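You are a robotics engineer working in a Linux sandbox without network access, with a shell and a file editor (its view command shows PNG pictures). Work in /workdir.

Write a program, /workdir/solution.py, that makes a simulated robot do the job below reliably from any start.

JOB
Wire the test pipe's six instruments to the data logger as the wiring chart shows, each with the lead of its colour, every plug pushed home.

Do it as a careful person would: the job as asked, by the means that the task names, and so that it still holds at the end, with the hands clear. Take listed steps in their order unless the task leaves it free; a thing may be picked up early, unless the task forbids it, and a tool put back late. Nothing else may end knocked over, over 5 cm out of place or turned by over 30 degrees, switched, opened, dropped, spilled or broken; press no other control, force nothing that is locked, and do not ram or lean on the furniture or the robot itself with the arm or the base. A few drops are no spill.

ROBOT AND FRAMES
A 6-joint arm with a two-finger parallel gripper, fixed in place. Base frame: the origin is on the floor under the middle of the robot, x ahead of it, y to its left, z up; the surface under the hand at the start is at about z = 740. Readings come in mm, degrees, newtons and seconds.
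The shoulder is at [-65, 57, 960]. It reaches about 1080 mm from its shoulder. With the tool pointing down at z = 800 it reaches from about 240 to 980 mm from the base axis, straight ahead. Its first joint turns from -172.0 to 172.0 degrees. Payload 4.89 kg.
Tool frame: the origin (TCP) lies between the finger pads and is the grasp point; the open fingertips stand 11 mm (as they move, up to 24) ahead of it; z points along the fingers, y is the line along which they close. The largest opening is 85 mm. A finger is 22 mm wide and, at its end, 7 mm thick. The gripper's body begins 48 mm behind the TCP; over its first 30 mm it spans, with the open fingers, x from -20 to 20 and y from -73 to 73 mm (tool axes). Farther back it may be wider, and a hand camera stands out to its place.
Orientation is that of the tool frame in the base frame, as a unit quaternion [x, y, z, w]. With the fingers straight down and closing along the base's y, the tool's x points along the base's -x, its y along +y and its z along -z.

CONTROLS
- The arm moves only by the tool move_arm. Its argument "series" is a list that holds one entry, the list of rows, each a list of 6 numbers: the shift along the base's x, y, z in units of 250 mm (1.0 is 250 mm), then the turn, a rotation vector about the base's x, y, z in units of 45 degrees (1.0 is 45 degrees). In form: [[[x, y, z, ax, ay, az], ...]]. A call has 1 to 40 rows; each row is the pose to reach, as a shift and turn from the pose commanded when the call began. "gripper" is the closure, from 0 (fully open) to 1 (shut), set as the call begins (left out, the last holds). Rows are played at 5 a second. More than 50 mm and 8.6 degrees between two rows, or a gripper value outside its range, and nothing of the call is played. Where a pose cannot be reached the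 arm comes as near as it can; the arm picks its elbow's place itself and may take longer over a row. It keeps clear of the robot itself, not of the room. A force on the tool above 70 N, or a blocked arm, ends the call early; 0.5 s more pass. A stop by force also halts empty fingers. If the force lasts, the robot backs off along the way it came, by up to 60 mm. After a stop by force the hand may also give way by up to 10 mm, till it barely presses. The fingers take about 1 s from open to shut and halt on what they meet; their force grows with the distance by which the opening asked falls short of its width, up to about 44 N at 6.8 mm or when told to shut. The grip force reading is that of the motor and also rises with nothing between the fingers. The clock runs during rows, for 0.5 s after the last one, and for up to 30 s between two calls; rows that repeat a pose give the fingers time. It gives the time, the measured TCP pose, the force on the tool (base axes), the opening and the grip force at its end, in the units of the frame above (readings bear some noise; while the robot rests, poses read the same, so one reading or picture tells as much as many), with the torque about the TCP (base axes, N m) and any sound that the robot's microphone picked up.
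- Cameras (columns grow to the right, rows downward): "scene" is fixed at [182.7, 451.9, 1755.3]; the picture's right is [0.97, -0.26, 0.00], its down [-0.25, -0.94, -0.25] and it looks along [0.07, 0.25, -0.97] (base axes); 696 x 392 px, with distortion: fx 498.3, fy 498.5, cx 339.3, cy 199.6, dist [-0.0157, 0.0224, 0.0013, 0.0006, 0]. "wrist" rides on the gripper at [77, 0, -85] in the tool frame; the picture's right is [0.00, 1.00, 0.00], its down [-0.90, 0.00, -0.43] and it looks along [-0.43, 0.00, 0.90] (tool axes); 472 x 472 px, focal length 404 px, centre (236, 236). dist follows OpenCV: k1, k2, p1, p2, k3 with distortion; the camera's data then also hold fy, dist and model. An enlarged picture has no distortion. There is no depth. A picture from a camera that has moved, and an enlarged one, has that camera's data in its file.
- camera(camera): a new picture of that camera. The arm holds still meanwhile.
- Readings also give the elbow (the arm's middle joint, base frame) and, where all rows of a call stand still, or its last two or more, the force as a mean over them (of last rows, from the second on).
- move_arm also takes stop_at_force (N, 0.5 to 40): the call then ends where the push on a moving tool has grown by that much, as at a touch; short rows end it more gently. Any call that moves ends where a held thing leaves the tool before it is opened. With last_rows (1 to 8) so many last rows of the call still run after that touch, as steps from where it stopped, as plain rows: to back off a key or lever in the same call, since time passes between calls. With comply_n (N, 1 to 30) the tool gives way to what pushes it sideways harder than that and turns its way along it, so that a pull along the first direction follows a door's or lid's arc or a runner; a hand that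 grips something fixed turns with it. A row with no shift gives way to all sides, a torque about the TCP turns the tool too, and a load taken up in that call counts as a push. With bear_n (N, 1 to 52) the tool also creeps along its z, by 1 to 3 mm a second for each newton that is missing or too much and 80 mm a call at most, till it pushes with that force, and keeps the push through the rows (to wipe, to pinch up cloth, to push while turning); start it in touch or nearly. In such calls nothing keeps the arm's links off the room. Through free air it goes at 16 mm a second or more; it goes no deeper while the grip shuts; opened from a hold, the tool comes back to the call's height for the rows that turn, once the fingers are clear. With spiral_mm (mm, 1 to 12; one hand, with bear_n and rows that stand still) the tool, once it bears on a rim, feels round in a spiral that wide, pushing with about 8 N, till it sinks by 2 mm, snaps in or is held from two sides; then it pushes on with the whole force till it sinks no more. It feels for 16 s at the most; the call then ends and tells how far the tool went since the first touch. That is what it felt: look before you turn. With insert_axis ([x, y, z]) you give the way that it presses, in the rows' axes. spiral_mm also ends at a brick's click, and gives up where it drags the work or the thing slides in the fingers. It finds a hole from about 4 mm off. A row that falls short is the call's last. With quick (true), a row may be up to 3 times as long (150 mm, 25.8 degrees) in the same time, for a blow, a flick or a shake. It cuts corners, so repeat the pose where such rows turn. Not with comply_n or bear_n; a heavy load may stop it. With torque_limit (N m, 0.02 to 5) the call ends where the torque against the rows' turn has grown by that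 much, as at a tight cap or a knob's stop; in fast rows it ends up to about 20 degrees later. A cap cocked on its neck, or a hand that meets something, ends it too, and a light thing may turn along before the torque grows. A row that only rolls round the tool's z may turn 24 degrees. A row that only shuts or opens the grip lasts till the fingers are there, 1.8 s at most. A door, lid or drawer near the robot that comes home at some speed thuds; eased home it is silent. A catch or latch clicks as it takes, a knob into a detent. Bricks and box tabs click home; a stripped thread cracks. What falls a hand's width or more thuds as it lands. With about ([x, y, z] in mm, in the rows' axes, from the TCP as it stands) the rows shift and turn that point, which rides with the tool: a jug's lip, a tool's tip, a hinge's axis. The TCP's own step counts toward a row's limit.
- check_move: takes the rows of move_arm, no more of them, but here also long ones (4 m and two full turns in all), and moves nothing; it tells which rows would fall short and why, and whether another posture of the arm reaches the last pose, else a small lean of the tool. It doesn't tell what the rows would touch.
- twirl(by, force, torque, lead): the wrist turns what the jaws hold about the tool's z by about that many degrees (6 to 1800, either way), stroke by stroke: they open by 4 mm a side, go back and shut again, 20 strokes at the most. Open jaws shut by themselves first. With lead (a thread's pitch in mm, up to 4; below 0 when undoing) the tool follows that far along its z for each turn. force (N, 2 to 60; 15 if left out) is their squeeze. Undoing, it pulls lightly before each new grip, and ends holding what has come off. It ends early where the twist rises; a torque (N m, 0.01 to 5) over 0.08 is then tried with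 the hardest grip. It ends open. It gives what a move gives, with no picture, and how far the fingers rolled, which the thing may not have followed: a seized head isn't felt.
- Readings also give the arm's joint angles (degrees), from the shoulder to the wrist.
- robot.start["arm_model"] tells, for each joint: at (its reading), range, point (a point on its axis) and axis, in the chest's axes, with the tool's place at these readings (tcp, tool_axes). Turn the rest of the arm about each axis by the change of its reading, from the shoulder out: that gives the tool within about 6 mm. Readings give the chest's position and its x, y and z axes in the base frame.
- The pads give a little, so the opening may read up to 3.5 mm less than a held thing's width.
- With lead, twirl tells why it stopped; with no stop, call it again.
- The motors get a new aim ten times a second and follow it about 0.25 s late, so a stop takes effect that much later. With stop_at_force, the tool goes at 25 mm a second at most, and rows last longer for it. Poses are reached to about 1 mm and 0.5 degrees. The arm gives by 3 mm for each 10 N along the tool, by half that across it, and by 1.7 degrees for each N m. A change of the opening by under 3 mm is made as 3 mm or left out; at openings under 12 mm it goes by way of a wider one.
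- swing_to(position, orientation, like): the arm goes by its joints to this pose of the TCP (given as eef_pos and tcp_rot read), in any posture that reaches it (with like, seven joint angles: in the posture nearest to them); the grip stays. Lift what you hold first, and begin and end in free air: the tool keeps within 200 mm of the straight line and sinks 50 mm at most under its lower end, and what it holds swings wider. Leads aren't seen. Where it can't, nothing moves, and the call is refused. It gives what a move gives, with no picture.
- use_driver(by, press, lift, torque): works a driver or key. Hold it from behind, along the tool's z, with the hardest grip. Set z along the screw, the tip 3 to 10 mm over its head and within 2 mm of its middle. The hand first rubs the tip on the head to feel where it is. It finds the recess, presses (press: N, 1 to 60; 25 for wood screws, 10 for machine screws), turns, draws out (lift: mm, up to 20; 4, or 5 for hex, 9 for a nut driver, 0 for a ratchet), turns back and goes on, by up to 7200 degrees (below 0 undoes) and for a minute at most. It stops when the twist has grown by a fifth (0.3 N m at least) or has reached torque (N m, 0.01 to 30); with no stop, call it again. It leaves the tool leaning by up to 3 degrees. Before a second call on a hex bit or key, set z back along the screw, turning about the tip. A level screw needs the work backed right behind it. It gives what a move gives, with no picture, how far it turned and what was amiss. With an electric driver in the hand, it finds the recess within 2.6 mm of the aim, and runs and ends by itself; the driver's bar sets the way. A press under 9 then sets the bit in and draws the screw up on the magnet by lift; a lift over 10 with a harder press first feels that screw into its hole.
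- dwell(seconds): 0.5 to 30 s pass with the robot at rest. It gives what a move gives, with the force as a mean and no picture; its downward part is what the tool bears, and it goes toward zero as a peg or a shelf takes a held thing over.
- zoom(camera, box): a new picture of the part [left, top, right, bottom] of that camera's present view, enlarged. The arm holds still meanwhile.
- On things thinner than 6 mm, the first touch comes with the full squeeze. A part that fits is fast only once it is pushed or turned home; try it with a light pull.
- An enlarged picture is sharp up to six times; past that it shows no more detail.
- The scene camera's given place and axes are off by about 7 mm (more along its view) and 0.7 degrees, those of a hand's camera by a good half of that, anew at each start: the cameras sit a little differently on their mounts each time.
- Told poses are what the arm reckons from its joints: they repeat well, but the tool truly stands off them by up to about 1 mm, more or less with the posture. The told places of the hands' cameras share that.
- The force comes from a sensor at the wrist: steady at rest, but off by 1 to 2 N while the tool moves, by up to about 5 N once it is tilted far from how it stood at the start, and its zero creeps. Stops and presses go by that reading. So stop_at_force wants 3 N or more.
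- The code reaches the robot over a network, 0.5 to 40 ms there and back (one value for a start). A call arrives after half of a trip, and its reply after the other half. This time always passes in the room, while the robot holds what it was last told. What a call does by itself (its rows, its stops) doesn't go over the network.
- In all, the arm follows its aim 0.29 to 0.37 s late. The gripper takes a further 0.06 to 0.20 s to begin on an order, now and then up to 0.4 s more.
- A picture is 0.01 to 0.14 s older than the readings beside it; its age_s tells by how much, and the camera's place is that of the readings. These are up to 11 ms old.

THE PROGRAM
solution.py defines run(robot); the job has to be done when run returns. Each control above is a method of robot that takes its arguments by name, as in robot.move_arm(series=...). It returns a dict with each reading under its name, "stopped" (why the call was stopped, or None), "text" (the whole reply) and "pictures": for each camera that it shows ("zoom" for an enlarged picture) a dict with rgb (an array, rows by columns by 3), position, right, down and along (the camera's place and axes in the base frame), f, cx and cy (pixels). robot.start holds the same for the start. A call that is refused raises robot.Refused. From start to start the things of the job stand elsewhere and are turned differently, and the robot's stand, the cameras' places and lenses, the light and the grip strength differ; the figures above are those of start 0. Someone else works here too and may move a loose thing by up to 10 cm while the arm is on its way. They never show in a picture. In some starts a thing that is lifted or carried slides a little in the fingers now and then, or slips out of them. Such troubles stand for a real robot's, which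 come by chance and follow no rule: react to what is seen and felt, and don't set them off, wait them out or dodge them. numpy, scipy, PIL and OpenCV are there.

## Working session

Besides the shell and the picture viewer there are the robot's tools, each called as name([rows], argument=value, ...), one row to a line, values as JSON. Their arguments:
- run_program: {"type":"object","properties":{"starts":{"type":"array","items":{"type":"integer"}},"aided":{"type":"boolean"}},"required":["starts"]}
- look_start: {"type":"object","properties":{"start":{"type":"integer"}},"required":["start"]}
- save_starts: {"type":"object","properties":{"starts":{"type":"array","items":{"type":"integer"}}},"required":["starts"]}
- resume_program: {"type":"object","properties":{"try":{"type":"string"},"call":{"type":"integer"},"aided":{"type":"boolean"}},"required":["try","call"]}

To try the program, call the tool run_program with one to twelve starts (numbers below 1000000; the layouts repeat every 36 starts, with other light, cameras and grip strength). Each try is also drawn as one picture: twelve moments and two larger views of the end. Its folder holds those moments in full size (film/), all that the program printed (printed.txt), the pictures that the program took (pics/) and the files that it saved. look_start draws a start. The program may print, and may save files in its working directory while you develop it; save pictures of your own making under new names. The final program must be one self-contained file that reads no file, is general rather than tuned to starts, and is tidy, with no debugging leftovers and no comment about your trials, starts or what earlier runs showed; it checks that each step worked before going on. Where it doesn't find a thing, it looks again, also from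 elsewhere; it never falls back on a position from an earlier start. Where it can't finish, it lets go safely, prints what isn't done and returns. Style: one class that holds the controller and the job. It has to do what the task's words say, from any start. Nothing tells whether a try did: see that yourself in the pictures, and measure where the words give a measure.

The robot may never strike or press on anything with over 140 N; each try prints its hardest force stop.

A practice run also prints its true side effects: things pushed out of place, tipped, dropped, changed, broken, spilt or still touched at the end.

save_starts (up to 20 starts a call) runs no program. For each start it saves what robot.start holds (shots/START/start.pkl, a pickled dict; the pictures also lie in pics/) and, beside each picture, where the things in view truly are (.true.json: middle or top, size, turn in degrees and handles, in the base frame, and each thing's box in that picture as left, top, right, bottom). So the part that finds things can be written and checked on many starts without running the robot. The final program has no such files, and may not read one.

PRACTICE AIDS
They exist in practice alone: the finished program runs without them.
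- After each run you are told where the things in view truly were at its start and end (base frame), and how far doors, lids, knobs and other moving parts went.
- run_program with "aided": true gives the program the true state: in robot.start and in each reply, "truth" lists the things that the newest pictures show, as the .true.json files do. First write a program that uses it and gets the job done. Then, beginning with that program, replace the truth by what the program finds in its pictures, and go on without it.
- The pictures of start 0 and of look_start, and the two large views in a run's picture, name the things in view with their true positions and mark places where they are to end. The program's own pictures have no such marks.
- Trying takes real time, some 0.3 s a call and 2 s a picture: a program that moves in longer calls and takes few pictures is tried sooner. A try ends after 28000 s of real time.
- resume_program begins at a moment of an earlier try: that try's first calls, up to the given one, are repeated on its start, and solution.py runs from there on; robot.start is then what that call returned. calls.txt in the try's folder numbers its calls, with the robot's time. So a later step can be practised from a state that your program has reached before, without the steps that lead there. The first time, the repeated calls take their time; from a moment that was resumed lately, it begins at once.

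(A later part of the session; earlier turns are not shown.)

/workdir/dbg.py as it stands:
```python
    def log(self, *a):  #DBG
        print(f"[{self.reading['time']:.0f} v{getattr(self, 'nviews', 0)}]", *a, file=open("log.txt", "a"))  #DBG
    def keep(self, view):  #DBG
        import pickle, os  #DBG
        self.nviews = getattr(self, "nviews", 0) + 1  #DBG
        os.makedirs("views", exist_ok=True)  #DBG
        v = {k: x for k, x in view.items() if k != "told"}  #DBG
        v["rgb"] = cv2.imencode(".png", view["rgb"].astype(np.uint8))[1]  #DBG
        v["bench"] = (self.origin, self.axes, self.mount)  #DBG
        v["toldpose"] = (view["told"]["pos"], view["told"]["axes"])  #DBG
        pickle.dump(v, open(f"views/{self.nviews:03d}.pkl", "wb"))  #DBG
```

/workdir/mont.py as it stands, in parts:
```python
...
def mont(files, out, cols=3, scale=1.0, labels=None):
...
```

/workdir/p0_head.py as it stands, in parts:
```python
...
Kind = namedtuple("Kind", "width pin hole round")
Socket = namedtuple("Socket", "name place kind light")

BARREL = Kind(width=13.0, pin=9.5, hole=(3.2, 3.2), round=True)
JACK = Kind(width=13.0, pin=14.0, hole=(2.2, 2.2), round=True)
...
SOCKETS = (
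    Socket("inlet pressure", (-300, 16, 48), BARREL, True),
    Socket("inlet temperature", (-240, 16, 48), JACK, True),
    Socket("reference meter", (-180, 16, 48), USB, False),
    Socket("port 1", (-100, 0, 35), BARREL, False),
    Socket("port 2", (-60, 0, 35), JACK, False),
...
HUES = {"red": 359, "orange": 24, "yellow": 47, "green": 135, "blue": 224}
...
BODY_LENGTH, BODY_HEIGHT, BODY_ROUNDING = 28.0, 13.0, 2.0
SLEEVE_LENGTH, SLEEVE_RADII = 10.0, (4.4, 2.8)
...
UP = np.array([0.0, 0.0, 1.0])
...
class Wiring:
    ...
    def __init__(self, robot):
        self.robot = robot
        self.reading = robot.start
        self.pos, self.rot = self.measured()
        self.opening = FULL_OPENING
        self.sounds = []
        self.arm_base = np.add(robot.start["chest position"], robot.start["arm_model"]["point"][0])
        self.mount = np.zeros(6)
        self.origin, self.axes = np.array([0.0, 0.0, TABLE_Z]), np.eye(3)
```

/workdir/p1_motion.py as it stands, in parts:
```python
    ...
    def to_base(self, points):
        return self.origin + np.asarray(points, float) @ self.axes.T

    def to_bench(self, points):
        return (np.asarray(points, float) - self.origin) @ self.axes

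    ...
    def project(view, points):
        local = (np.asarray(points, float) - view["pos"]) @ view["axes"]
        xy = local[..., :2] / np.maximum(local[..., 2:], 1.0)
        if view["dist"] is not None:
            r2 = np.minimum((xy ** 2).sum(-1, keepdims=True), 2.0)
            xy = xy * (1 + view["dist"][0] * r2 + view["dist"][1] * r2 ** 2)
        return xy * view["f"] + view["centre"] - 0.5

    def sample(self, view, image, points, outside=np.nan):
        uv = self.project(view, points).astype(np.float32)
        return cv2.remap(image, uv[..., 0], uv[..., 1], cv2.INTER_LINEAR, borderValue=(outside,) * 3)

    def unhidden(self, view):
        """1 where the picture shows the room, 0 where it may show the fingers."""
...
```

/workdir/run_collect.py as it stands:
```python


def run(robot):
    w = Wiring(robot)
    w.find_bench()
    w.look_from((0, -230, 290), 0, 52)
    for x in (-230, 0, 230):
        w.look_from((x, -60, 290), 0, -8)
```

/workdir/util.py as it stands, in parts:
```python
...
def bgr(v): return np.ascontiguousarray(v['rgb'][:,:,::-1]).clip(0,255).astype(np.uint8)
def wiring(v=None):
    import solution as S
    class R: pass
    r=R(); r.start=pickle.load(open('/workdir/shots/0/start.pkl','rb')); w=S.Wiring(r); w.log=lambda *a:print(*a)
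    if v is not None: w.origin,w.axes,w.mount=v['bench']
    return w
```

View /workdir/tmp/a.png

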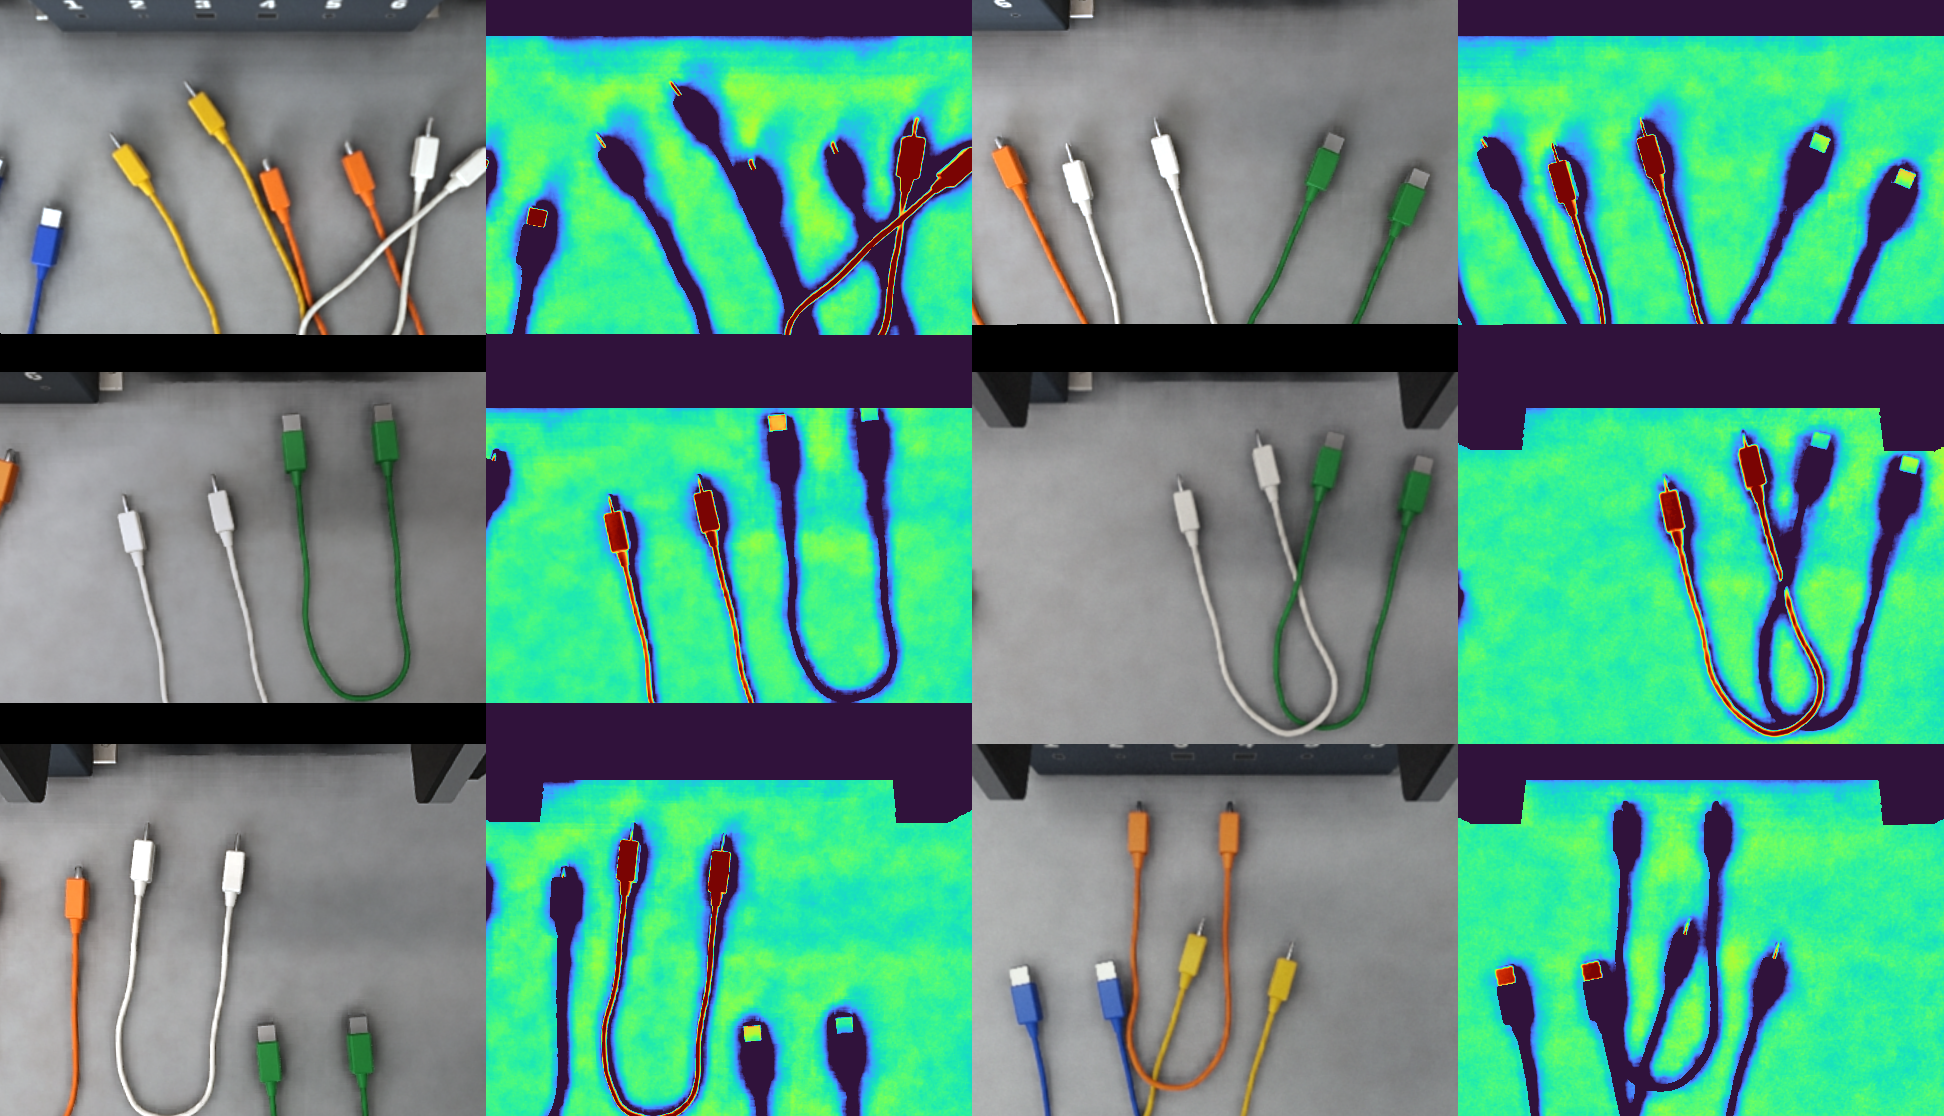

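```bash
cd /workdir && cat > p3_see.py <<'E'
    # ---------------------------------------------------------------- seeing leads and plugs

    def bench_points(self, view, height):
        """For each pixel, the point in the bench frame where its ray meets the level at this height."""
        rows, cols = view["rgb"].shape[:2]
        uv = np.stack(np.meshgrid(np.arange(cols), np.arange(rows)), -1) + 0.5
        rays = np.dstack([(uv - view["centre"]) / view["f"], np.ones((rows, cols))]) @ view["axes"].T @ self.axes
        eye = self.to_bench(view["pos"])
        return eye + rays * ((height - eye[2]) / np.minimum(rays[..., 2:], -1e-3))

    def table_mask(self, view):
        """The pixels that show the table in front of the sockets, or things on it."""
        x, y, _ = np.moveaxis(self.bench_points(view, 0.0), -1, 0)
        return (self.unhidden(view) > 0) & (y < np.where(np.abs(x) < 145, -2, 14)) & (y > -480) & (np.abs(x) < 560)

    def balance(self, view):
        grey = np.median(view["rgb"][self.table_mask(view)], 0)
        self.gains = (grey.mean() / grey).astype(np.float32)

    def colours(self, view):
        """For each lead's colour, how surely each pixel has it (0 to 1)."""
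        if "colours" not in view:
            rgb = cv2.GaussianBlur(view["rgb"], (0, 0), 0.6) * self.gains
            hue, saturation, value = cv2.split(cv2.cvtColor(rgb, cv2.COLOR_RGB2HSV))
            vivid = np.clip((saturation - 0.28) / 0.24, 0, 1) * np.clip((value - 22) / 18, 0, 1)
            maps = {name: vivid * (np.abs((hue - middle + 180) % 360 - 180) < (12.5 if middle % 300 < 60 else 30))
                    for name, middle in HUES.items()}
            table = self.table_mask(view)
            light, plain = rgb.mean(2), table & (saturation < 0.2)
            blur = 14 * view["f"][0] / (view["pos"][2] - self.origin[2]) / 8
            small, weight = cv2.resize(light, None, fx=1 / 8, fy=1 / 8, interpolation=cv2.INTER_NEAREST), None
            usable = cv2.resize(plain.astype(np.float32), small.shape[::-1], interpolation=cv2.INTER_NEAREST)
            level = np.median(light[plain]) if plain.any() else light.mean()
            for _ in range(3):
                weight = usable * (np.abs(small / level - 0.95) < 0.25) + 1e-4
                level = cv2.GaussianBlur(small * weight, (0, 0), blur) / cv2.GaussianBlur(weight, (0, 0), blur)
            ratio = light / np.maximum(cv2.resize(level, light.shape[::-1]), 1)
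            maps["white"] = np.clip((ratio - 1.12) / 0.16, 0, 1) * plain
            view["colours"] = {name: m.astype(np.float32) for name, m in maps.items()}
        return view["colours"]

    def edge_image(self, view, colour):
        """An image that drops at the outline of a thing of this colour."""
        key = "edges of " + colour
        if key not in view:
            rgb = cv2.GaussianBlur(view["rgb"], (0, 0), 0.9) * self.gains
            light = rgb.mean(2)
            chroma = rgb - light[..., None]
            if colour == "white":
                view[key] = np.log(np.maximum(light - 1.5 * np.linalg.norm(chroma, axis=2), 0) + 40).astype(np.float32)
            else:
                tint = np.cos(np.radians(HUES[colour] - np.array([0, 120, 240]))) / np.sqrt(1.5)
                along = chroma @ tint
                aside = np.sqrt(np.maximum((chroma ** 2).sum(2) - along ** 2, 0))
                view[key] = (np.maximum(along - 1.2 * aside, 0) / (0.5 * light + 45)).astype(np.float32)
        return view[key]

    @staticmethod
    def grid(xs, ys, z=0.0):
        return np.stack([*np.meshgrid(xs, ys), np.full((len(ys), len(xs)), z)], -1).reshape(-1, 3)

    def find_plugs(self, view, colour):
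        """The plugs of this colour that lie in a view, by their outline from above, the clearest first."""
        maps = self.colours(view)
        own = maps[colour] * self.table_mask(view)
        for socket, seated in self.seated.items():
            if seated == colour:
                own = own * ~self.plug_mask(view, self.seated_plug(socket), 2.0)
        others = np.clip(sum(m for name, m in maps.items() if name != colour), 0, 1)
        floor = self.bench_points(view, BODY_HEIGHT / 2)
        pixel = (view["pos"][2] - self.origin[2]) / view["f"][0]
        thick = cv2.distanceTransform((own > 0.5).astype(np.uint8), cv2.DIST_L2, 3) * pixel > 3.6
        thick = cv2.dilate(thick.astype(np.uint8), np.ones((int(5 / pixel) | 1,) * 2)) > 0
        spots = np.unique((floor[thick][:, :2] / 1.5).round(), axis=0) * 1.5
        if not len(spots):
            return []
        spots = spots[np.linspace(0, len(spots) - 1, min(len(spots), 3000)).astype(int)]
        half = self.kind(colour).width / 2
        parts = ((self.grid(np.linspace(-12, 12, 7), np.linspace(2 - half, half - 2, 3)), 1.0, own + 0.5 * others),
                 (self.grid([-17, -20, -23, -27], [0]), 0.4, own + 0.5 * others),
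                 (self.grid([18.5, 21], [-4.5, -2.5, 2.5, 4.5]), -0.5, own),
                 (self.grid([-21, -25], [-6.5, 6.5]), -0.3, own),
                 (self.grid([-10, 0, 10], [-half - 4.5, half + 4.5]), -0.7, own))
        centres = self.to_base(np.c_[spots, np.full(len(spots), BODY_HEIGHT / 2)])
        rots = [self.axes @ self.turn(UP, yaw) for yaw in range(0, 360, 8)]
        scores = np.array([sum(weight * self.sample(view, image, centres[:, None] + points @ rot.T, 0.0).mean(1)
                               for points, weight, image in parts) / 1.4 for rot in rots])
        scores = 0.7 * scores + 0.3 * ndimage.uniform_filter1d(scores, 3, axis=0, mode="wrap")
        plugs = []
        while scores.max() > 0.62 and len(plugs) < 4:
            turn, spot = np.unravel_index(scores.argmax(), scores.shape)
            plugs.append(Plug(colour, centres[spot], rots[turn], float(scores.max())))
            local = np.abs((centres - centres[spot]) @ rots[turn])
            scores[:, (local[:, 0] < 26) & (local[:, 1] < 10)] = 0
        return plugs

    def kind(self, colour):
        return self.plan[colour][0].kind

    def seated_plug(self, socket):
        colour = next(colour for colour, ends in self.plan.items() if socket in ends)
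        return Plug(colour, self.to_base(np.subtract(socket.place, (0, BODY_LENGTH / 2, 0))),
                    self.axes @ self.turn(UP, 90), 1.0)

    def body_corners(self, colour, margin):
        half = np.array([BODY_LENGTH, self.kind(colour).width, BODY_HEIGHT]) / 2 + margin
        return half * [(x, y, z) for x in (-1, 1) for y in (-1, 1) for z in (-1, 1)]

    def plug_mask(self, view, plug, margin):
        mask = np.zeros(view["rgb"].shape[:2], np.uint8)
        outline = self.project(view, plug.pos + self.body_corners(plug.colour, margin) @ plug.rot.T)
        return cv2.fillConvexPoly(mask, cv2.convexHull(outline.round().astype(np.int32)), 1) > 0

    def outline(self, view, plug):
        """Points on the plug's outline in a view with their outward normals, both in the plug's frame."""
        eye = (view["pos"] - plug.pos) @ plug.rot
        corners = self.body_corners(plug.colour, -BODY_ROUNDING)
        flat = self.project(view, plug.pos + corners @ plug.rot.T).astype(np.float32)
        ring = corners[cv2.convexHull(flat, returnPoints=False).ravel()]
        sides = np.cross(np.roll(ring, -1, 0) - ring, ring - eye)
        sides *= np.sign((sides * ring).sum(1, keepdims=True)) / np.linalg.norm(sides, axis=1, keepdims=True)
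        points, normals = [], []
        for a, b, side, before in zip(ring, np.roll(ring, -1, 0), sides, np.roll(sides, 1, 0)):
            count = int(np.linalg.norm(np.cross(b - a, eye)) / np.linalg.norm(eye) / 1.5) + 1
            spokes = [(a + (b - a) * (k + 0.5) / count, side) for k in range(count)]
            spokes += [(a, before * share + side * (1 - share)) for share in (0.3, 0.7)]
            for core, normal in spokes:
                normal = normal / np.linalg.norm(normal)
                points.append(core + BODY_ROUNDING * normal)
                normals.append(normal)
        across = np.cross([1, 0, 0], eye)
        across /= np.linalg.norm(across)
        clear = [p[0] > -8 or abs(p @ across) > SLEEVE_RADII[0] + 0.5 for p in points]
        points, normals = [p for p, c in zip(points, clear) if c], [n for n, c in zip(normals, clear) if c]
        for side in (-across, across):
            for share in (0.35, 0.5, 0.65, 0.8):
                radius = SLEEVE_RADII[0] + share * (SLEEVE_RADII[1] - SLEEVE_RADII[0])
                points.append(side * radius - [BODY_LENGTH / 2 + share * SLEEVE_LENGTH, 0, 0])
                normals.append(side)
        return np.array(points), np.array(normals)

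    def edge_marks(self, view, plug, reach):
        """Where the picture has an edge near each outline point: points, image normals, offsets along them, weights."""
        points, normals = self.outline(view, plug)
        world = plug.pos + points @ plug.rot.T
        pixels = self.project(view, world)
        stride = self.project(view, world + normals @ plug.rot.T) - pixels
        offsets = np.arange(-reach - 0.3, reach + 0.35, 0.1)
        uv = (pixels[:, None] + offsets[:, None] * stride[:, None]).astype(np.float32)
        profile = cv2.remap(self.edge_image(view, plug.colour), uv[..., 0], uv[..., 1], cv2.INTER_LINEAR,
                            borderValue=np.nan)
        drop = np.nan_to_num(profile[:, :-6] - profile[:, 6:])
        offsets = offsets[3:-3]
        best = (drop * (1 - 0.4 * (offsets / reach) ** 2)).argmax(1)
        top = drop[np.arange(len(drop)), best]
        near = np.clip(drop - 0.6 * top[:, None], 0, None) * (np.abs(offsets - offsets[best, None]) < 0.7) + 1e-9
        found = (near * offsets).sum(1) / near.sum(1)
        scale = np.linalg.norm(stride, axis=1)
        normal = stride / scale[:, None] ** 2
        weight = np.clip(top / (0.12 * np.minimum(scale / 2.5, 1)) - 0.3, 0, 1)
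        return points, normal, (pixels * normal).sum(1) + found, weight

    def fit_plug(self, views, plug, spread, reaches=(3.0, 1.6, 0.9)):
        """Fits a plug's pose to its outline; spread is how far it may be off (shift, then turn, in its own frame).

        The score of the result is the share of the outline that has an edge on it, in the view where that is least.
        """
        def posed(change):
            return plug._replace(pos=plug.pos + plug.rot @ change[:3],
                                 rot=plug.rot @ Rotation.from_rotvec(change[3:], degrees=True).as_matrix())

        def gaps(change, marks):
            now = posed(change)
            return [(self.project(view, now.pos + points @ now.rot.T) * normal).sum(1) - offset
                    for view, (points, normal, offset, _) in zip(views, marks)]

        def misses(change, marks, noise):
            robust = [mark[3] * np.sign(gap) * np.sqrt(np.log1p((gap / noise) ** 2))
                      for gap, mark in zip(gaps(change, marks), marks)]
            return np.r_[np.concatenate(robust) * 0.7, change / spread]

        change = np.zeros(6)
        for reach in reaches:
            marks = [self.edge_marks(view, posed(change), reach) for view in views]
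            change = least_squares(misses, change, args=(marks, reach / 4), x_scale=spread, max_nfev=25).x
        score = min(np.mean((np.abs(gap) < 0.5) * mark[3]) for gap, mark in zip(gaps(change, marks), marks))
        return posed(change)._replace(score=float(score))

E
python3 - <<'E'
s=open('p0_head.py').read()
s=s.replace('''Socket = namedtuple("Socket", "name place kind light")
''','''Socket = namedtuple("Socket", "name place kind light")
Plug = namedtuple("Plug", "colour pos rot score")
''').replace('''np.eye(3)

''','''np.eye(3)
        self.gains = np.ones(3, np.float32)
        self.plan = {}
        self.seated = {}

''')
open('p0_head.py','w').write(s)
s=open('util.py').read()
s=s.replace("    return w\n","    K=S.SOCKETS; w.plan={'red':(K[0],K[3]),'yellow':(K[1],K[4]),'blue':(K[2],K[6]),'green':(K[5],K[9]),'orange':(K[7],K[10]),'white':(K[8],K[11])}\n    if v is not None and 'state' in v: w.gains=v['state'][0]; w.seated={K[i]:c for i,c in v['state'][1]}\n    return w\n")
s+='''
def draw(w,v,im,p,col=(0,255,0),k=1):
    pts,_=w.outline(v,p)
    for u in w.project(v,p.pos+pts@p.rot.T): cv2.circle(im,tuple((((u+.5)*k-.5)*16).astype(int)),12,col,-1,cv2.LINE_AA,4)
'''
open('util.py','w').write(s)
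s=open('dbg.py').read()
s=s.replace('''        v["toldpose"]''','''        v["state"] = (self.gains, [(SOCKETS.index(s), c) for s, c in self.seated.items()])  #DBG
        v["toldpose"]''')
open('dbg.py','w').write(s)
E
cat p0_head.py p1_motion.py p2_bench.py p3_see.py dbg.py run_collect.py > solution.py
cat > t_plug.py <<'E'
from util import *
from mont import mont
import time, solution as S
ims=[]
for run,ns in (('009_start34',(10,11,12)),('009_start18',(10,11,12)),('009_start22',(10,11,12)),('008_start27',(9,10,11))):
    T=[t for t in json.load(open(f"shots/{run.split('start')[1]}/pics/000_scene.true.json"))['things'] if 'plug' in t['name']]
    for n in ns:
        v=view('runs/'+run,n); w=wiring(v); w.balance(v); im=bgr(v); t0=time.time(); out=[]
        for c in S.COLOURS:
            for p in w.find_plugs(v,c):
                q=w.fit_plug([v],p,np.array([4,4,1,2,2,10.]))
                draw(w,v,im,q)
                tt=[t for t in T if t['name'].startswith(c)]
                e=''
                if tt:
                    off=(w.kind(c).pin-10)/2
                    t=min(tt,key=lambda t:np.linalg.norm(t['centre']-q.pos)); 
                    e=str(((q.pos+off*q.rot[:,0]-t['centre'])@q.rot).round(1)[:2])+str(round((np.degrees(np.arctan2(q.rot[1,0],q.rot[0,0]))-t['yaw']-90+180)%360-180))
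                out.append(f'{c[0]} {p.score:.2f} {q.score:.2f} {e}')
        print(run,n,round(time.time()-t0,1),' | '.join(out)); ims.append(im)
mont(ims,'tmp/a.png',4)
E
python3 t_plug.py
```

```text
009_start34 10 0.6 r 0.97 1.00 [-1.3 -0.8]0 | r 0.97 1.00 [-1.4 -1.3]1 | y 0.94 1.00 [-2.7 -0.4]0 | y 0.85 1.00 [-2.5 -0.4]-1 | b 0.97 1.00 [-1.7 -2.1]-1 | b 0.97 1.00 [-0.7 -1.5]0
009_start34 11 0.7 o 0.97 1.00 [-2.1 -0.8]-1 | o 0.90 1.00 [-1.4  0.1]0 | o 0.81 0.79 [70.6 -3.5]180 | o 0.67 0.67 [-38.1   6.4]3 | y 0.97 1.00 [-2.1 -0.3]1 | y 0.97 1.00 [-1.7 -0.3]0 | b 0.97 0.89 [-2.3 -1.5]-1 | b 0.96 0.88 [-1.3 -1.3]0 | w 0.97 1.00  | w 0.95 0.98 
009_start34 12 0.7 o 0.97 1.00 [-1.4 -0.8]1 | o 0.95 0.64 [-0.9 -0.9]-1 | o 0.81 0.41 [69.4  3.4]173 | o 0.66 0.32 [-36.5   8.6]5 | y 0.66 0.32 [-94.4 -27.3]-18 | g 0.97 0.93 [-2.3 -0.5]0 | g 0.96 0.95 [-1.8 -0.8]0 | w 0.96 0.98  | w 0.90 1.00 
009_start18 10 0.5 r 0.97 1.00 [ 1.1 -0.5]1 | r 0.97 1.00 [ 0.6 -0.9]0 | y 0.97 1.00 [ 0.2 -1.2]-2 | y 0.97 1.00 [-0.1 -1.6]-1 | b 0.97 1.00 [-0.8 -1.8]0 | b 0.97 1.00 [-1.3 -1.3]0
009_start18 11 0.7 r 0.97 1.00 [ 0.9 -0.2]1 | r 0.95 1.00 [1.3 0. ]0 | o 0.97 1.00 [-0.4 -0.3]-1 | o 0.97 1.00 [-0.8 -0.2]-1 | y 0.97 1.00 [0.7 0.3]1 | y 0.97 1.00 [-0.1 -1.1]0 | b 0.97 1.00 [-0.7 -0.7]0 | b 0.97 0.97 [-1.1 -0.6]2 | w 0.94 0.98  | w 0.94 0.98 
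009_start18 12 0.5 o 0.97 1.00 [-0.7 -0.3]0 | o 0.96 0.62 [-0.2 -0.8]0 | g 0.97 1.00 [-0.5 -1. ]0 | g 0.96 1.00 [-0.5 -0.8]0 | w 0.94 1.00  | w 0.93 0.99 
009_start22 10 0.6 r 0.97 1.00 [-0.9  0.7]0 | r 0.97 1.00 [-1.6  0.4]0 | o 0.75 0.51 [-0.5  2.3]2 | y 0.97 1.00 [-0.8  0.5]0 | b 0.97 0.98 [-1.3  0.3]1 | b 0.97 0.98 [-0.8  0.1]1
009_start22 11 0.6 o 0.97 1.00 [-0.2  0.5]-1 | o 0.97 1.00 [-0.1  1.1]1 | y 0.97 1.00 [-0.5  0.3]0 | y 0.97 1.00 [-0.4  0.3]1 | b 0.97 0.86 [-2.4  0.6]1 | w 0.95 0.99  | w 0.81 0.37 
009_start22 12 0.5 o 0.96 1.00 [-0.8  0.9]0 | g 0.97 0.97 [-0.9  1. ]-1 | g 0.97 0.93 [-0.9  1. ]0 | w 0.95 0.99  | w 0.95 0.97 
008_start27 9 0.5 r 0.97 0.95 [-2.9  2.7]0 | r 0.96 0.89 [-2.3  1.5]1 | o 0.95 1.00 [-0.6  2.9]-1 | y 0.62 0.44 [-2.1  4. ]1 | b 0.97 0.92 [-0.8  1.7]-1 | b 0.96 0.87 [-0.4  2.1]-1
008_start27 10 0.5 o 0.97 1.00 [0.4 1.9]1 | o 0.97 1.00 [0.1 1.4]0 | y 0.97 1.00 [0.1 1.5]0 | y 0.97 1.00 [-0.   2.1]-1 | b 0.97 0.95 [0.  1.8]2 | b 0.97 0.92 [-0.4  1.4]0 | w 0.83 0.42 
008_start27 11 0.5 o 0.63 0.20 [11.2 -2.4]16 | y 0.97 1.00 [-0.1  1.1]1 | g 0.97 0.97 [-0.8  0.9]-1 | g 0.96 0.95 [-0.7  0.7]-1 | w 0.97 0.99  | w 0.95 0.97 
```

View /workdir/tmp/a.png

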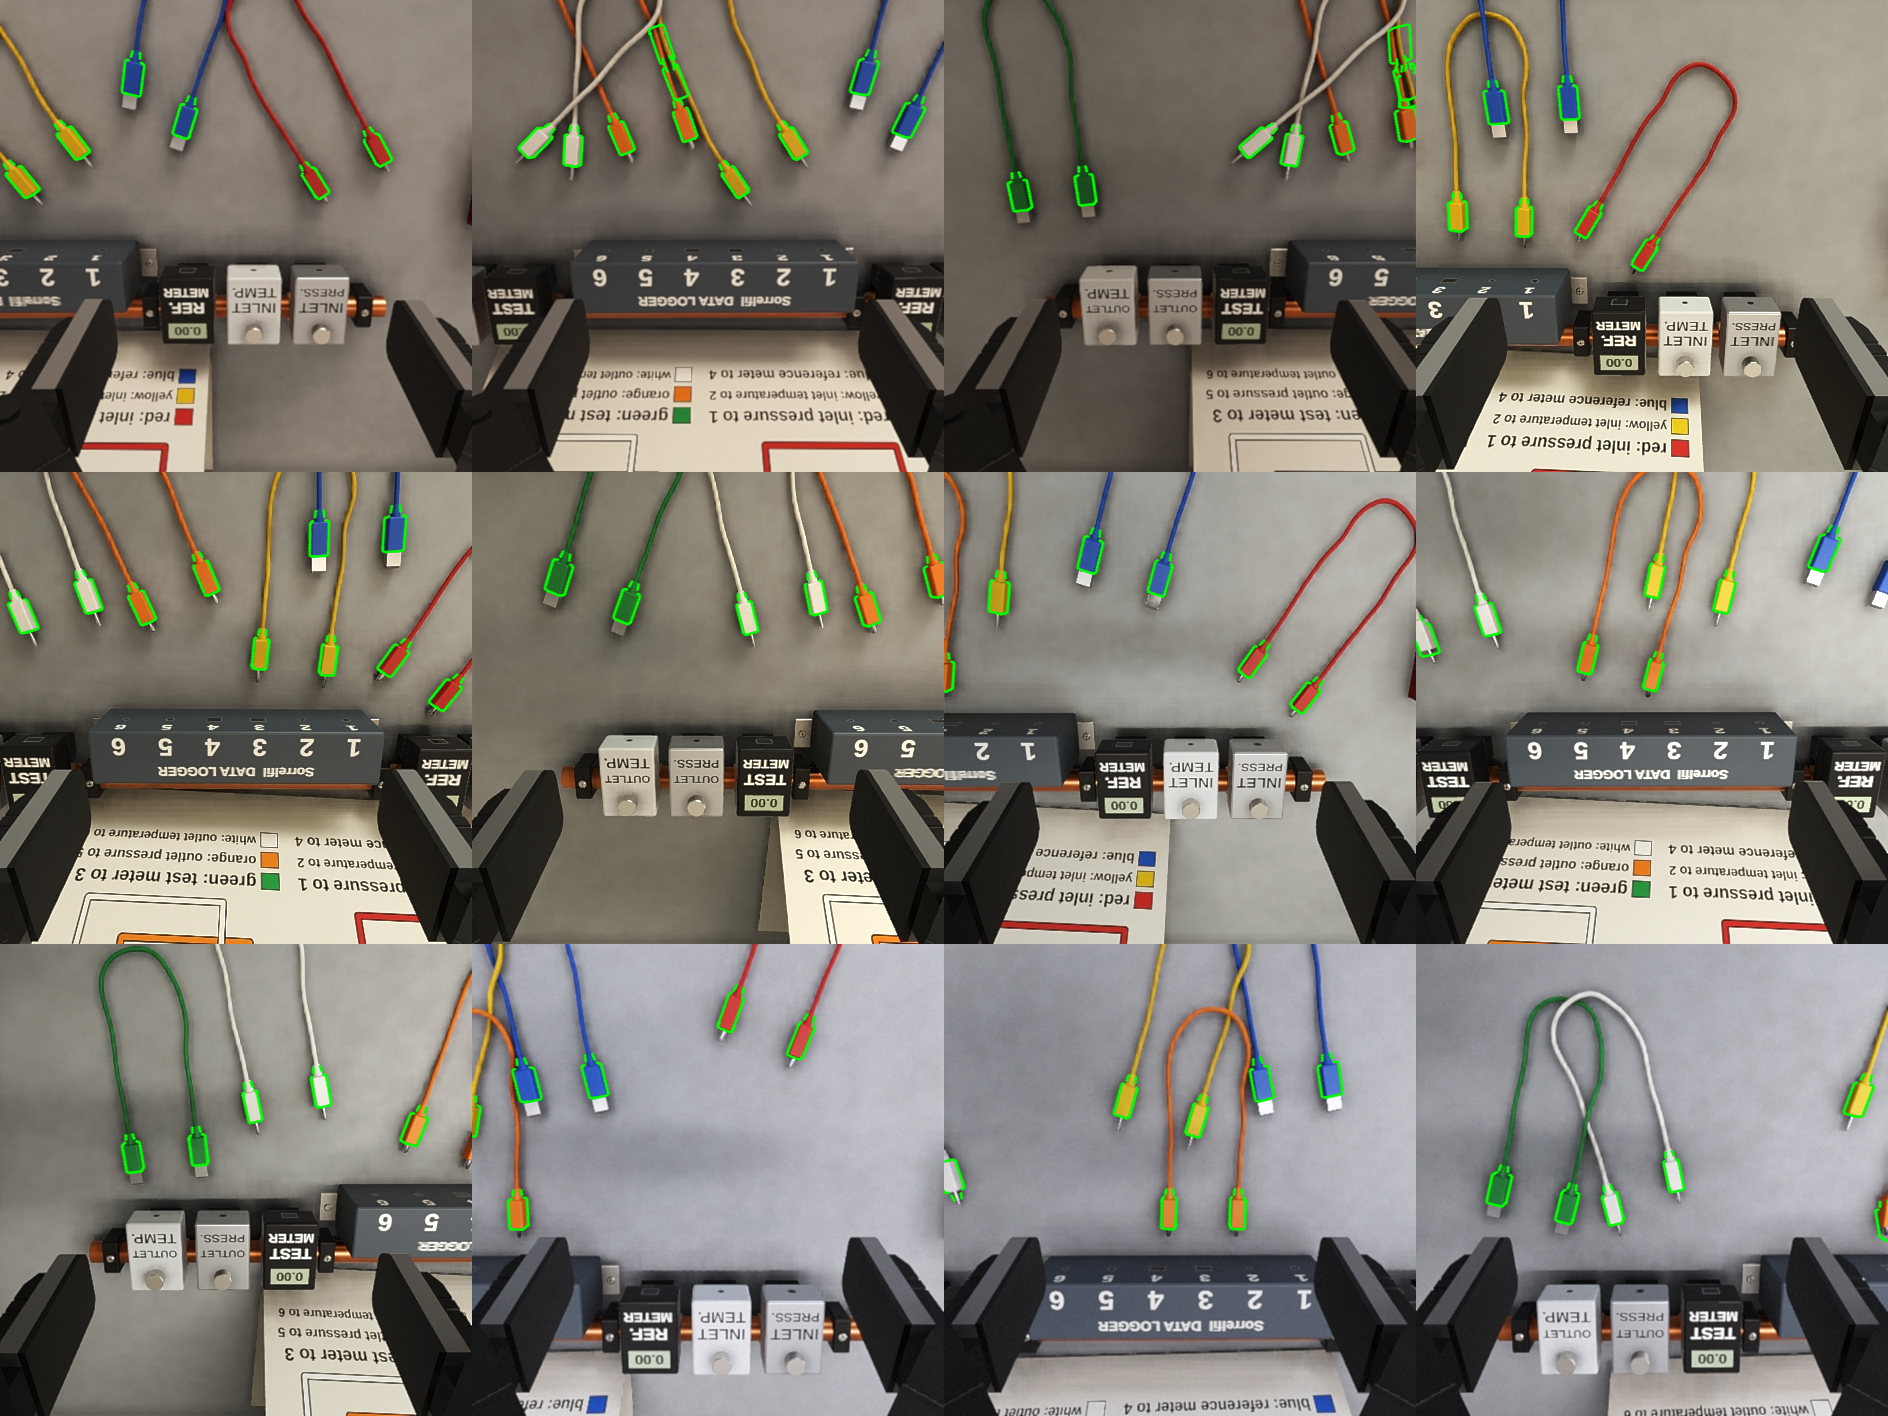

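```bash
cd /workdir && ls && cat p0_head.py p1_motion.py
```

```text
base.py
dbg.py
mont.py
p0_head.py
p1_motion.py
p2_bench.py
p3_see.py
pics
run_collect.py
runs
shots
solution.py
start0
t_col.py
t_plug.py
t_rig.py
t_rig2.py
tmp
util.py
"""Wires the test pipe's six instruments to the data logger, as the wiring chart shows.

Lengths are in mm, angles in degrees, forces in N. The bench frame has its origin on the table under the middle of
the logger's socket face: x to the right along the pipe, y into the sockets, z up. A plug's frame has its origin in
the middle of its body: x toward the pin, y across, z up.
"""
from collections import namedtuple

import cv2
import numpy as np
from scipy import ndimage
from scipy.optimize import least_squares
from scipy.spatial.transform import Rotation

Kind = namedtuple("Kind", "width pin hole round")
Socket = namedtuple("Socket", "name place kind light")
Plug = namedtuple("Plug", "colour pos rot score")

BARREL = Kind(width=13.0, pin=9.5, hole=(3.2, 3.2), round=True)
JACK = Kind(width=13.0, pin=14.0, hole=(2.2, 2.2), round=True)
USB = Kind(width=15.0, pin=13.0, hole=(6.4, 4.4), round=False)

SOCKETS = (
    Socket("inlet pressure", (-300, 16, 48), BARREL, True),
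    Socket("inlet temperature", (-240, 16, 48), JACK, True),
    Socket("reference meter", (-180, 16, 48), USB, False),
    Socket("port 1", (-100, 0, 35), BARREL, False),
    Socket("port 2", (-60, 0, 35), JACK, False),
    Socket("port 3", (-20, 0, 35), USB, False),
    Socket("port 4", (20, 0, 35), USB, False),
    Socket("port 5", (60, 0, 35), BARREL, False),
    Socket("port 6", (100, 0, 35), JACK, False),
    Socket("test meter", (180, 16, 48), USB, False),
    Socket("outlet pressure", (240, 16, 48), BARREL, True),
    Socket("outlet temperature", (300, 16, 48), JACK, True),
)
HUES = {"red": 359, "orange": 24, "yellow": 47, "green": 135, "blue": 224}
COLOURS = (*HUES, "white")

TABLE_Z = 740.0
BODY_LENGTH, BODY_HEIGHT, BODY_ROUNDING = 28.0, 13.0, 2.0
SLEEVE_LENGTH, SLEEVE_RADII = 10.0, (4.4, 2.8)
FULL_OPENING, FINGER_REACH, FINGER_WIDTH = 85.0, 23.6, 22.0
WRIST_BEHIND_TCP, WRIST_REACH, WRIST_CLEARANCE = 242.0, 795.0, 310.0
UP = np.array([0.0, 0.0, 1.0])


class Trouble(Exception):
    """A step did not work out."""


class Wiring:
    """The arm's controller and the wiring job."""

    def __init__(self, robot):
        self.robot = robot
        self.reading = robot.start
        self.pos, self.rot = self.measured()
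        self.opening = FULL_OPENING
        self.sounds = []
        self.arm_base = np.add(robot.start["chest position"], robot.start["arm_model"]["point"][0])
        self.mount = np.zeros(6)
        self.origin, self.axes = np.array([0.0, 0.0, TABLE_Z]), np.eye(3)
        self.gains = np.ones(3, np.float32)
        self.plan = {}
        self.seated = {}

    # ---------------------------------------------------------------- geometry

    @staticmethod
    def turn(axis, degrees):
        return Rotation.from_rotvec(np.radians(degrees) * np.asarray(axis, float)).as_matrix()

    @staticmethod
    def angle_between(a, b):
        return np.degrees(Rotation.from_matrix(a @ b.T).magnitude())

    def to_base(self, points):
        return self.origin + np.asarray(points, float) @ self.axes.T

    def to_bench(self, points):
        return (np.asarray(points, float) - self.origin) @ self.axes

    def set_bench(self, x, y, z, heading):
        self.origin, self.axes = np.array([x, y, z], float), self.turn(UP, heading - 90)

    def attitude(self, yaw=0.0, pitch=0.0):
        """Tool orientation: yaw to the left of facing the sockets, fingers pitched forward from straight down."""
        fingers_down = np.array([[0.0, -1, 0], [-1, 0, 0], [0, 0, -1]])
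        return self.axes @ self.turn(UP, yaw) @ self.turn([1, 0, 0], pitch) @ fingers_down

    def stretch(self, pos, rot):
        """How far the arm is from fully stretched at this tool pose (below 0: out of comfortable reach)."""
        wrist = pos - WRIST_BEHIND_TCP * rot[:, 2] - self.arm_base
        outward = np.sqrt(max(wrist[0] ** 2 + wrist[1] ** 2 - 133.0 ** 2, 0.0))
        lean = np.arctan2(rot[:2, 2] @ wrist[:2] / np.linalg.norm(wrist[:2]), -rot[2, 2])
        return WRIST_REACH - np.hypot(outward - 100 * np.cos(lean), wrist[2] - 100 * np.sin(lean))

    def within_reach(self, pos, rot):
        """The nearest place to pos at which the arm is neither stretched nor folded onto itself."""
        pos = np.array(pos, float)
        outward = (pos - WRIST_BEHIND_TCP * rot[:, 2] - self.arm_base) * [1, 1, 0]
        distance = np.linalg.norm(outward)
        pos += outward / distance * max(WRIST_CLEARANCE - distance, 0)
        while self.stretch(pos, rot) < 0:
            pos -= 4 * outward / distance
        return pos

    # ---------------------------------------------------------------- motion

    def measured(self):
        return np.array(self.reading["eef_pos"], float), Rotation.from_quat(self.reading["tcp_rot"]).as_matrix()

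    def force(self):
        return np.array(self.reading.get("mean force", self.reading["contact_force"]), float)

    def follow(self, poses, step=45.0, hold=0, opening=None, **options):
        """Takes the tool through these poses in straight lines; returns why it stopped early, or None."""
        rows, pos, rot = [], self.pos, self.rot
        for to_pos, to_rot in poses:
            spin = Rotation.from_matrix(to_rot @ rot.T).as_rotvec()
            count = int(np.ceil(max(np.linalg.norm(to_pos - pos) / step, np.degrees(np.linalg.norm(spin)) / 8, 1)))
            rows += [(pos + (to_pos - pos) * k / count, Rotation.from_rotvec(spin * k / count).as_matrix() @ rot)
                     for k in range(1, count + 1)]
            pos, rot = to_pos, to_rot
        rows += rows[-1:] * hold
        if opening is not None:
            self.opening = opening
            options["gripper"] = 1 - opening / FULL_OPENING
        for first in range(0, len(rows), 40):
            part = rows[first:first + 40]
            series = [[*((p - self.pos) / 250).tolist(),
                       *(Rotation.from_matrix(r @ self.rot.T).as_rotvec(degrees=True) / 45).tolist()] for p, r in part]
            self.reading = self.robot.move_arm(series=[series], **options)
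            self.sounds.append(str(self.reading.get("heard") or ""))
            pos, rot = self.measured()
            if self.reading["stopped"] or self.reading.get("heard"): self.log("  call:", self.reading["stopped"], self.reading.get("heard"), self.force().round(1))  #DBG
            if self.reading["stopped"]:
                self.pos, self.rot = pos, rot
                return self.reading["stopped"]
            self.pos, self.rot = np.array(part[-1][0], float), part[-1][1]
            if np.linalg.norm(pos - self.pos) > 3 and np.linalg.norm(self.force()) < 3:
                self.log("  resync", (pos - self.pos).round(1), [l for l in self.reading["text"].split("\n") if "short" in l])  #DBG
                self.pos, self.rot = pos, rot
                return "it fell short"
        return None

    def move(self, pos=None, rot=None, **options):
        return self.follow([(self.pos if pos is None else np.asarray(pos, float),
                             self.rot if rot is None else rot)], **options)

    def travel(self, pos, rot, height, **options):
        """Goes to a pose with the TCP at least this high over the table while it crosses."""
        level = self.origin[2] + height
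        start, end = self.pos.copy(), np.array(pos, float)
        start[2], end[2] = max(start[2], level), max(end[2], level)
        poses = [(start, self.rot)] if start[2] > self.pos[2] + 1 else []
        poses.append((end, rot))
        if end[2] > pos[2] + 1:
            poses.append((np.array(pos, float), rot))
        stopped = self.follow(poses, **options)
        if stopped:
            raise Trouble(f"the arm was held up ({stopped})")

    def look_from(self, place, yaw=0.0, pitch=0.0, opening=FULL_OPENING):
        rot = self.attitude(yaw, pitch)
        self.travel(self.within_reach(self.to_base(place), rot), rot, 115, opening=opening, hold=1)
        return self.picture()

    # ---------------------------------------------------------------- pictures

    @staticmethod
    def view_of(picture):
        axes = np.array([picture[key] for key in ("right", "down", "along")], float).T
        return {"rgb": picture["rgb"].astype(np.float32), "pos": np.array(picture["position"], float), "axes": axes,
                "f": np.array([picture["f"], picture.get("fy", picture["f"])]),
                "centre": np.array([picture["cx"], picture["cy"]]), "dist": picture.get("dist")}

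    @staticmethod
    def remounted(view, mount):
        return {**view, "pos": view["pos"] + view["axes"] @ mount[:3],
                "axes": view["axes"] @ Rotation.from_rotvec(mount[3:], degrees=True).as_matrix()}

    def picture(self, box=None):
        """A view of the hand's camera, enlarged to the box if there is one, with the mount's error taken out."""
        if box is None:
            picture = self.robot.camera(camera="wrist")["pictures"]["wrist"]
        else:
            picture = self.robot.zoom(camera="wrist", box=[int(v) for v in box])["pictures"]["zoom"]
        view = {**self.remounted(self.view_of(picture), self.mount), "told": self.view_of(picture),
                "tool": self.measured(), "opening": self.reading["grip_width"]}
        self.keep(view)  #DBG
        return view

    @staticmethod
    def project(view, points):
        local = (np.asarray(points, float) - view["pos"]) @ view["axes"]
        xy = local[..., :2] / np.maximum(local[..., 2:], 1.0)
        if view["dist"] is not None:
            r2 = np.minimum((xy ** 2).sum(-1, keepdims=True), 2.0)
            xy = xy * (1 + view["dist"][0] * r2 + view["dist"][1] * r2 ** 2)
        return xy * view["f"] + view["centre"] - 0.5

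    def sample(self, view, image, points, outside=np.nan):
        uv = self.project(view, points).astype(np.float32)
        return cv2.remap(image, uv[..., 0], uv[..., 1], cv2.INTER_LINEAR, borderValue=(outside,) * 3)

    def unhidden(self, view):
        """1 where the picture shows the room, 0 where it may show the fingers."""
        mask = np.ones(view["rgb"].shape[:2], np.float32)
        if "tool" in view:
            pos, rot = view["tool"]
            half = view["opening"] / 2
            tip = FINGER_REACH + 2 - 12.5 * (view["opening"] / FULL_OPENING) ** 3
            for side in (-1, 1):
                corners = [(x, side * y, z) for x in (-13, 13) for y, z in
                           ((half - 1.5, tip), (half + 10, tip), (half + 32, tip - 38), (half - 1.5, tip - 45),
                            (max(half - 14, 0), tip - 70), (half + 50, tip - 70))]
                outline = self.project(view, pos + np.array(corners) @ rot.T)
                cv2.fillConvexPoly(mask, cv2.convexHull(outline.round().astype(np.int32)), 0)
        return mask
```

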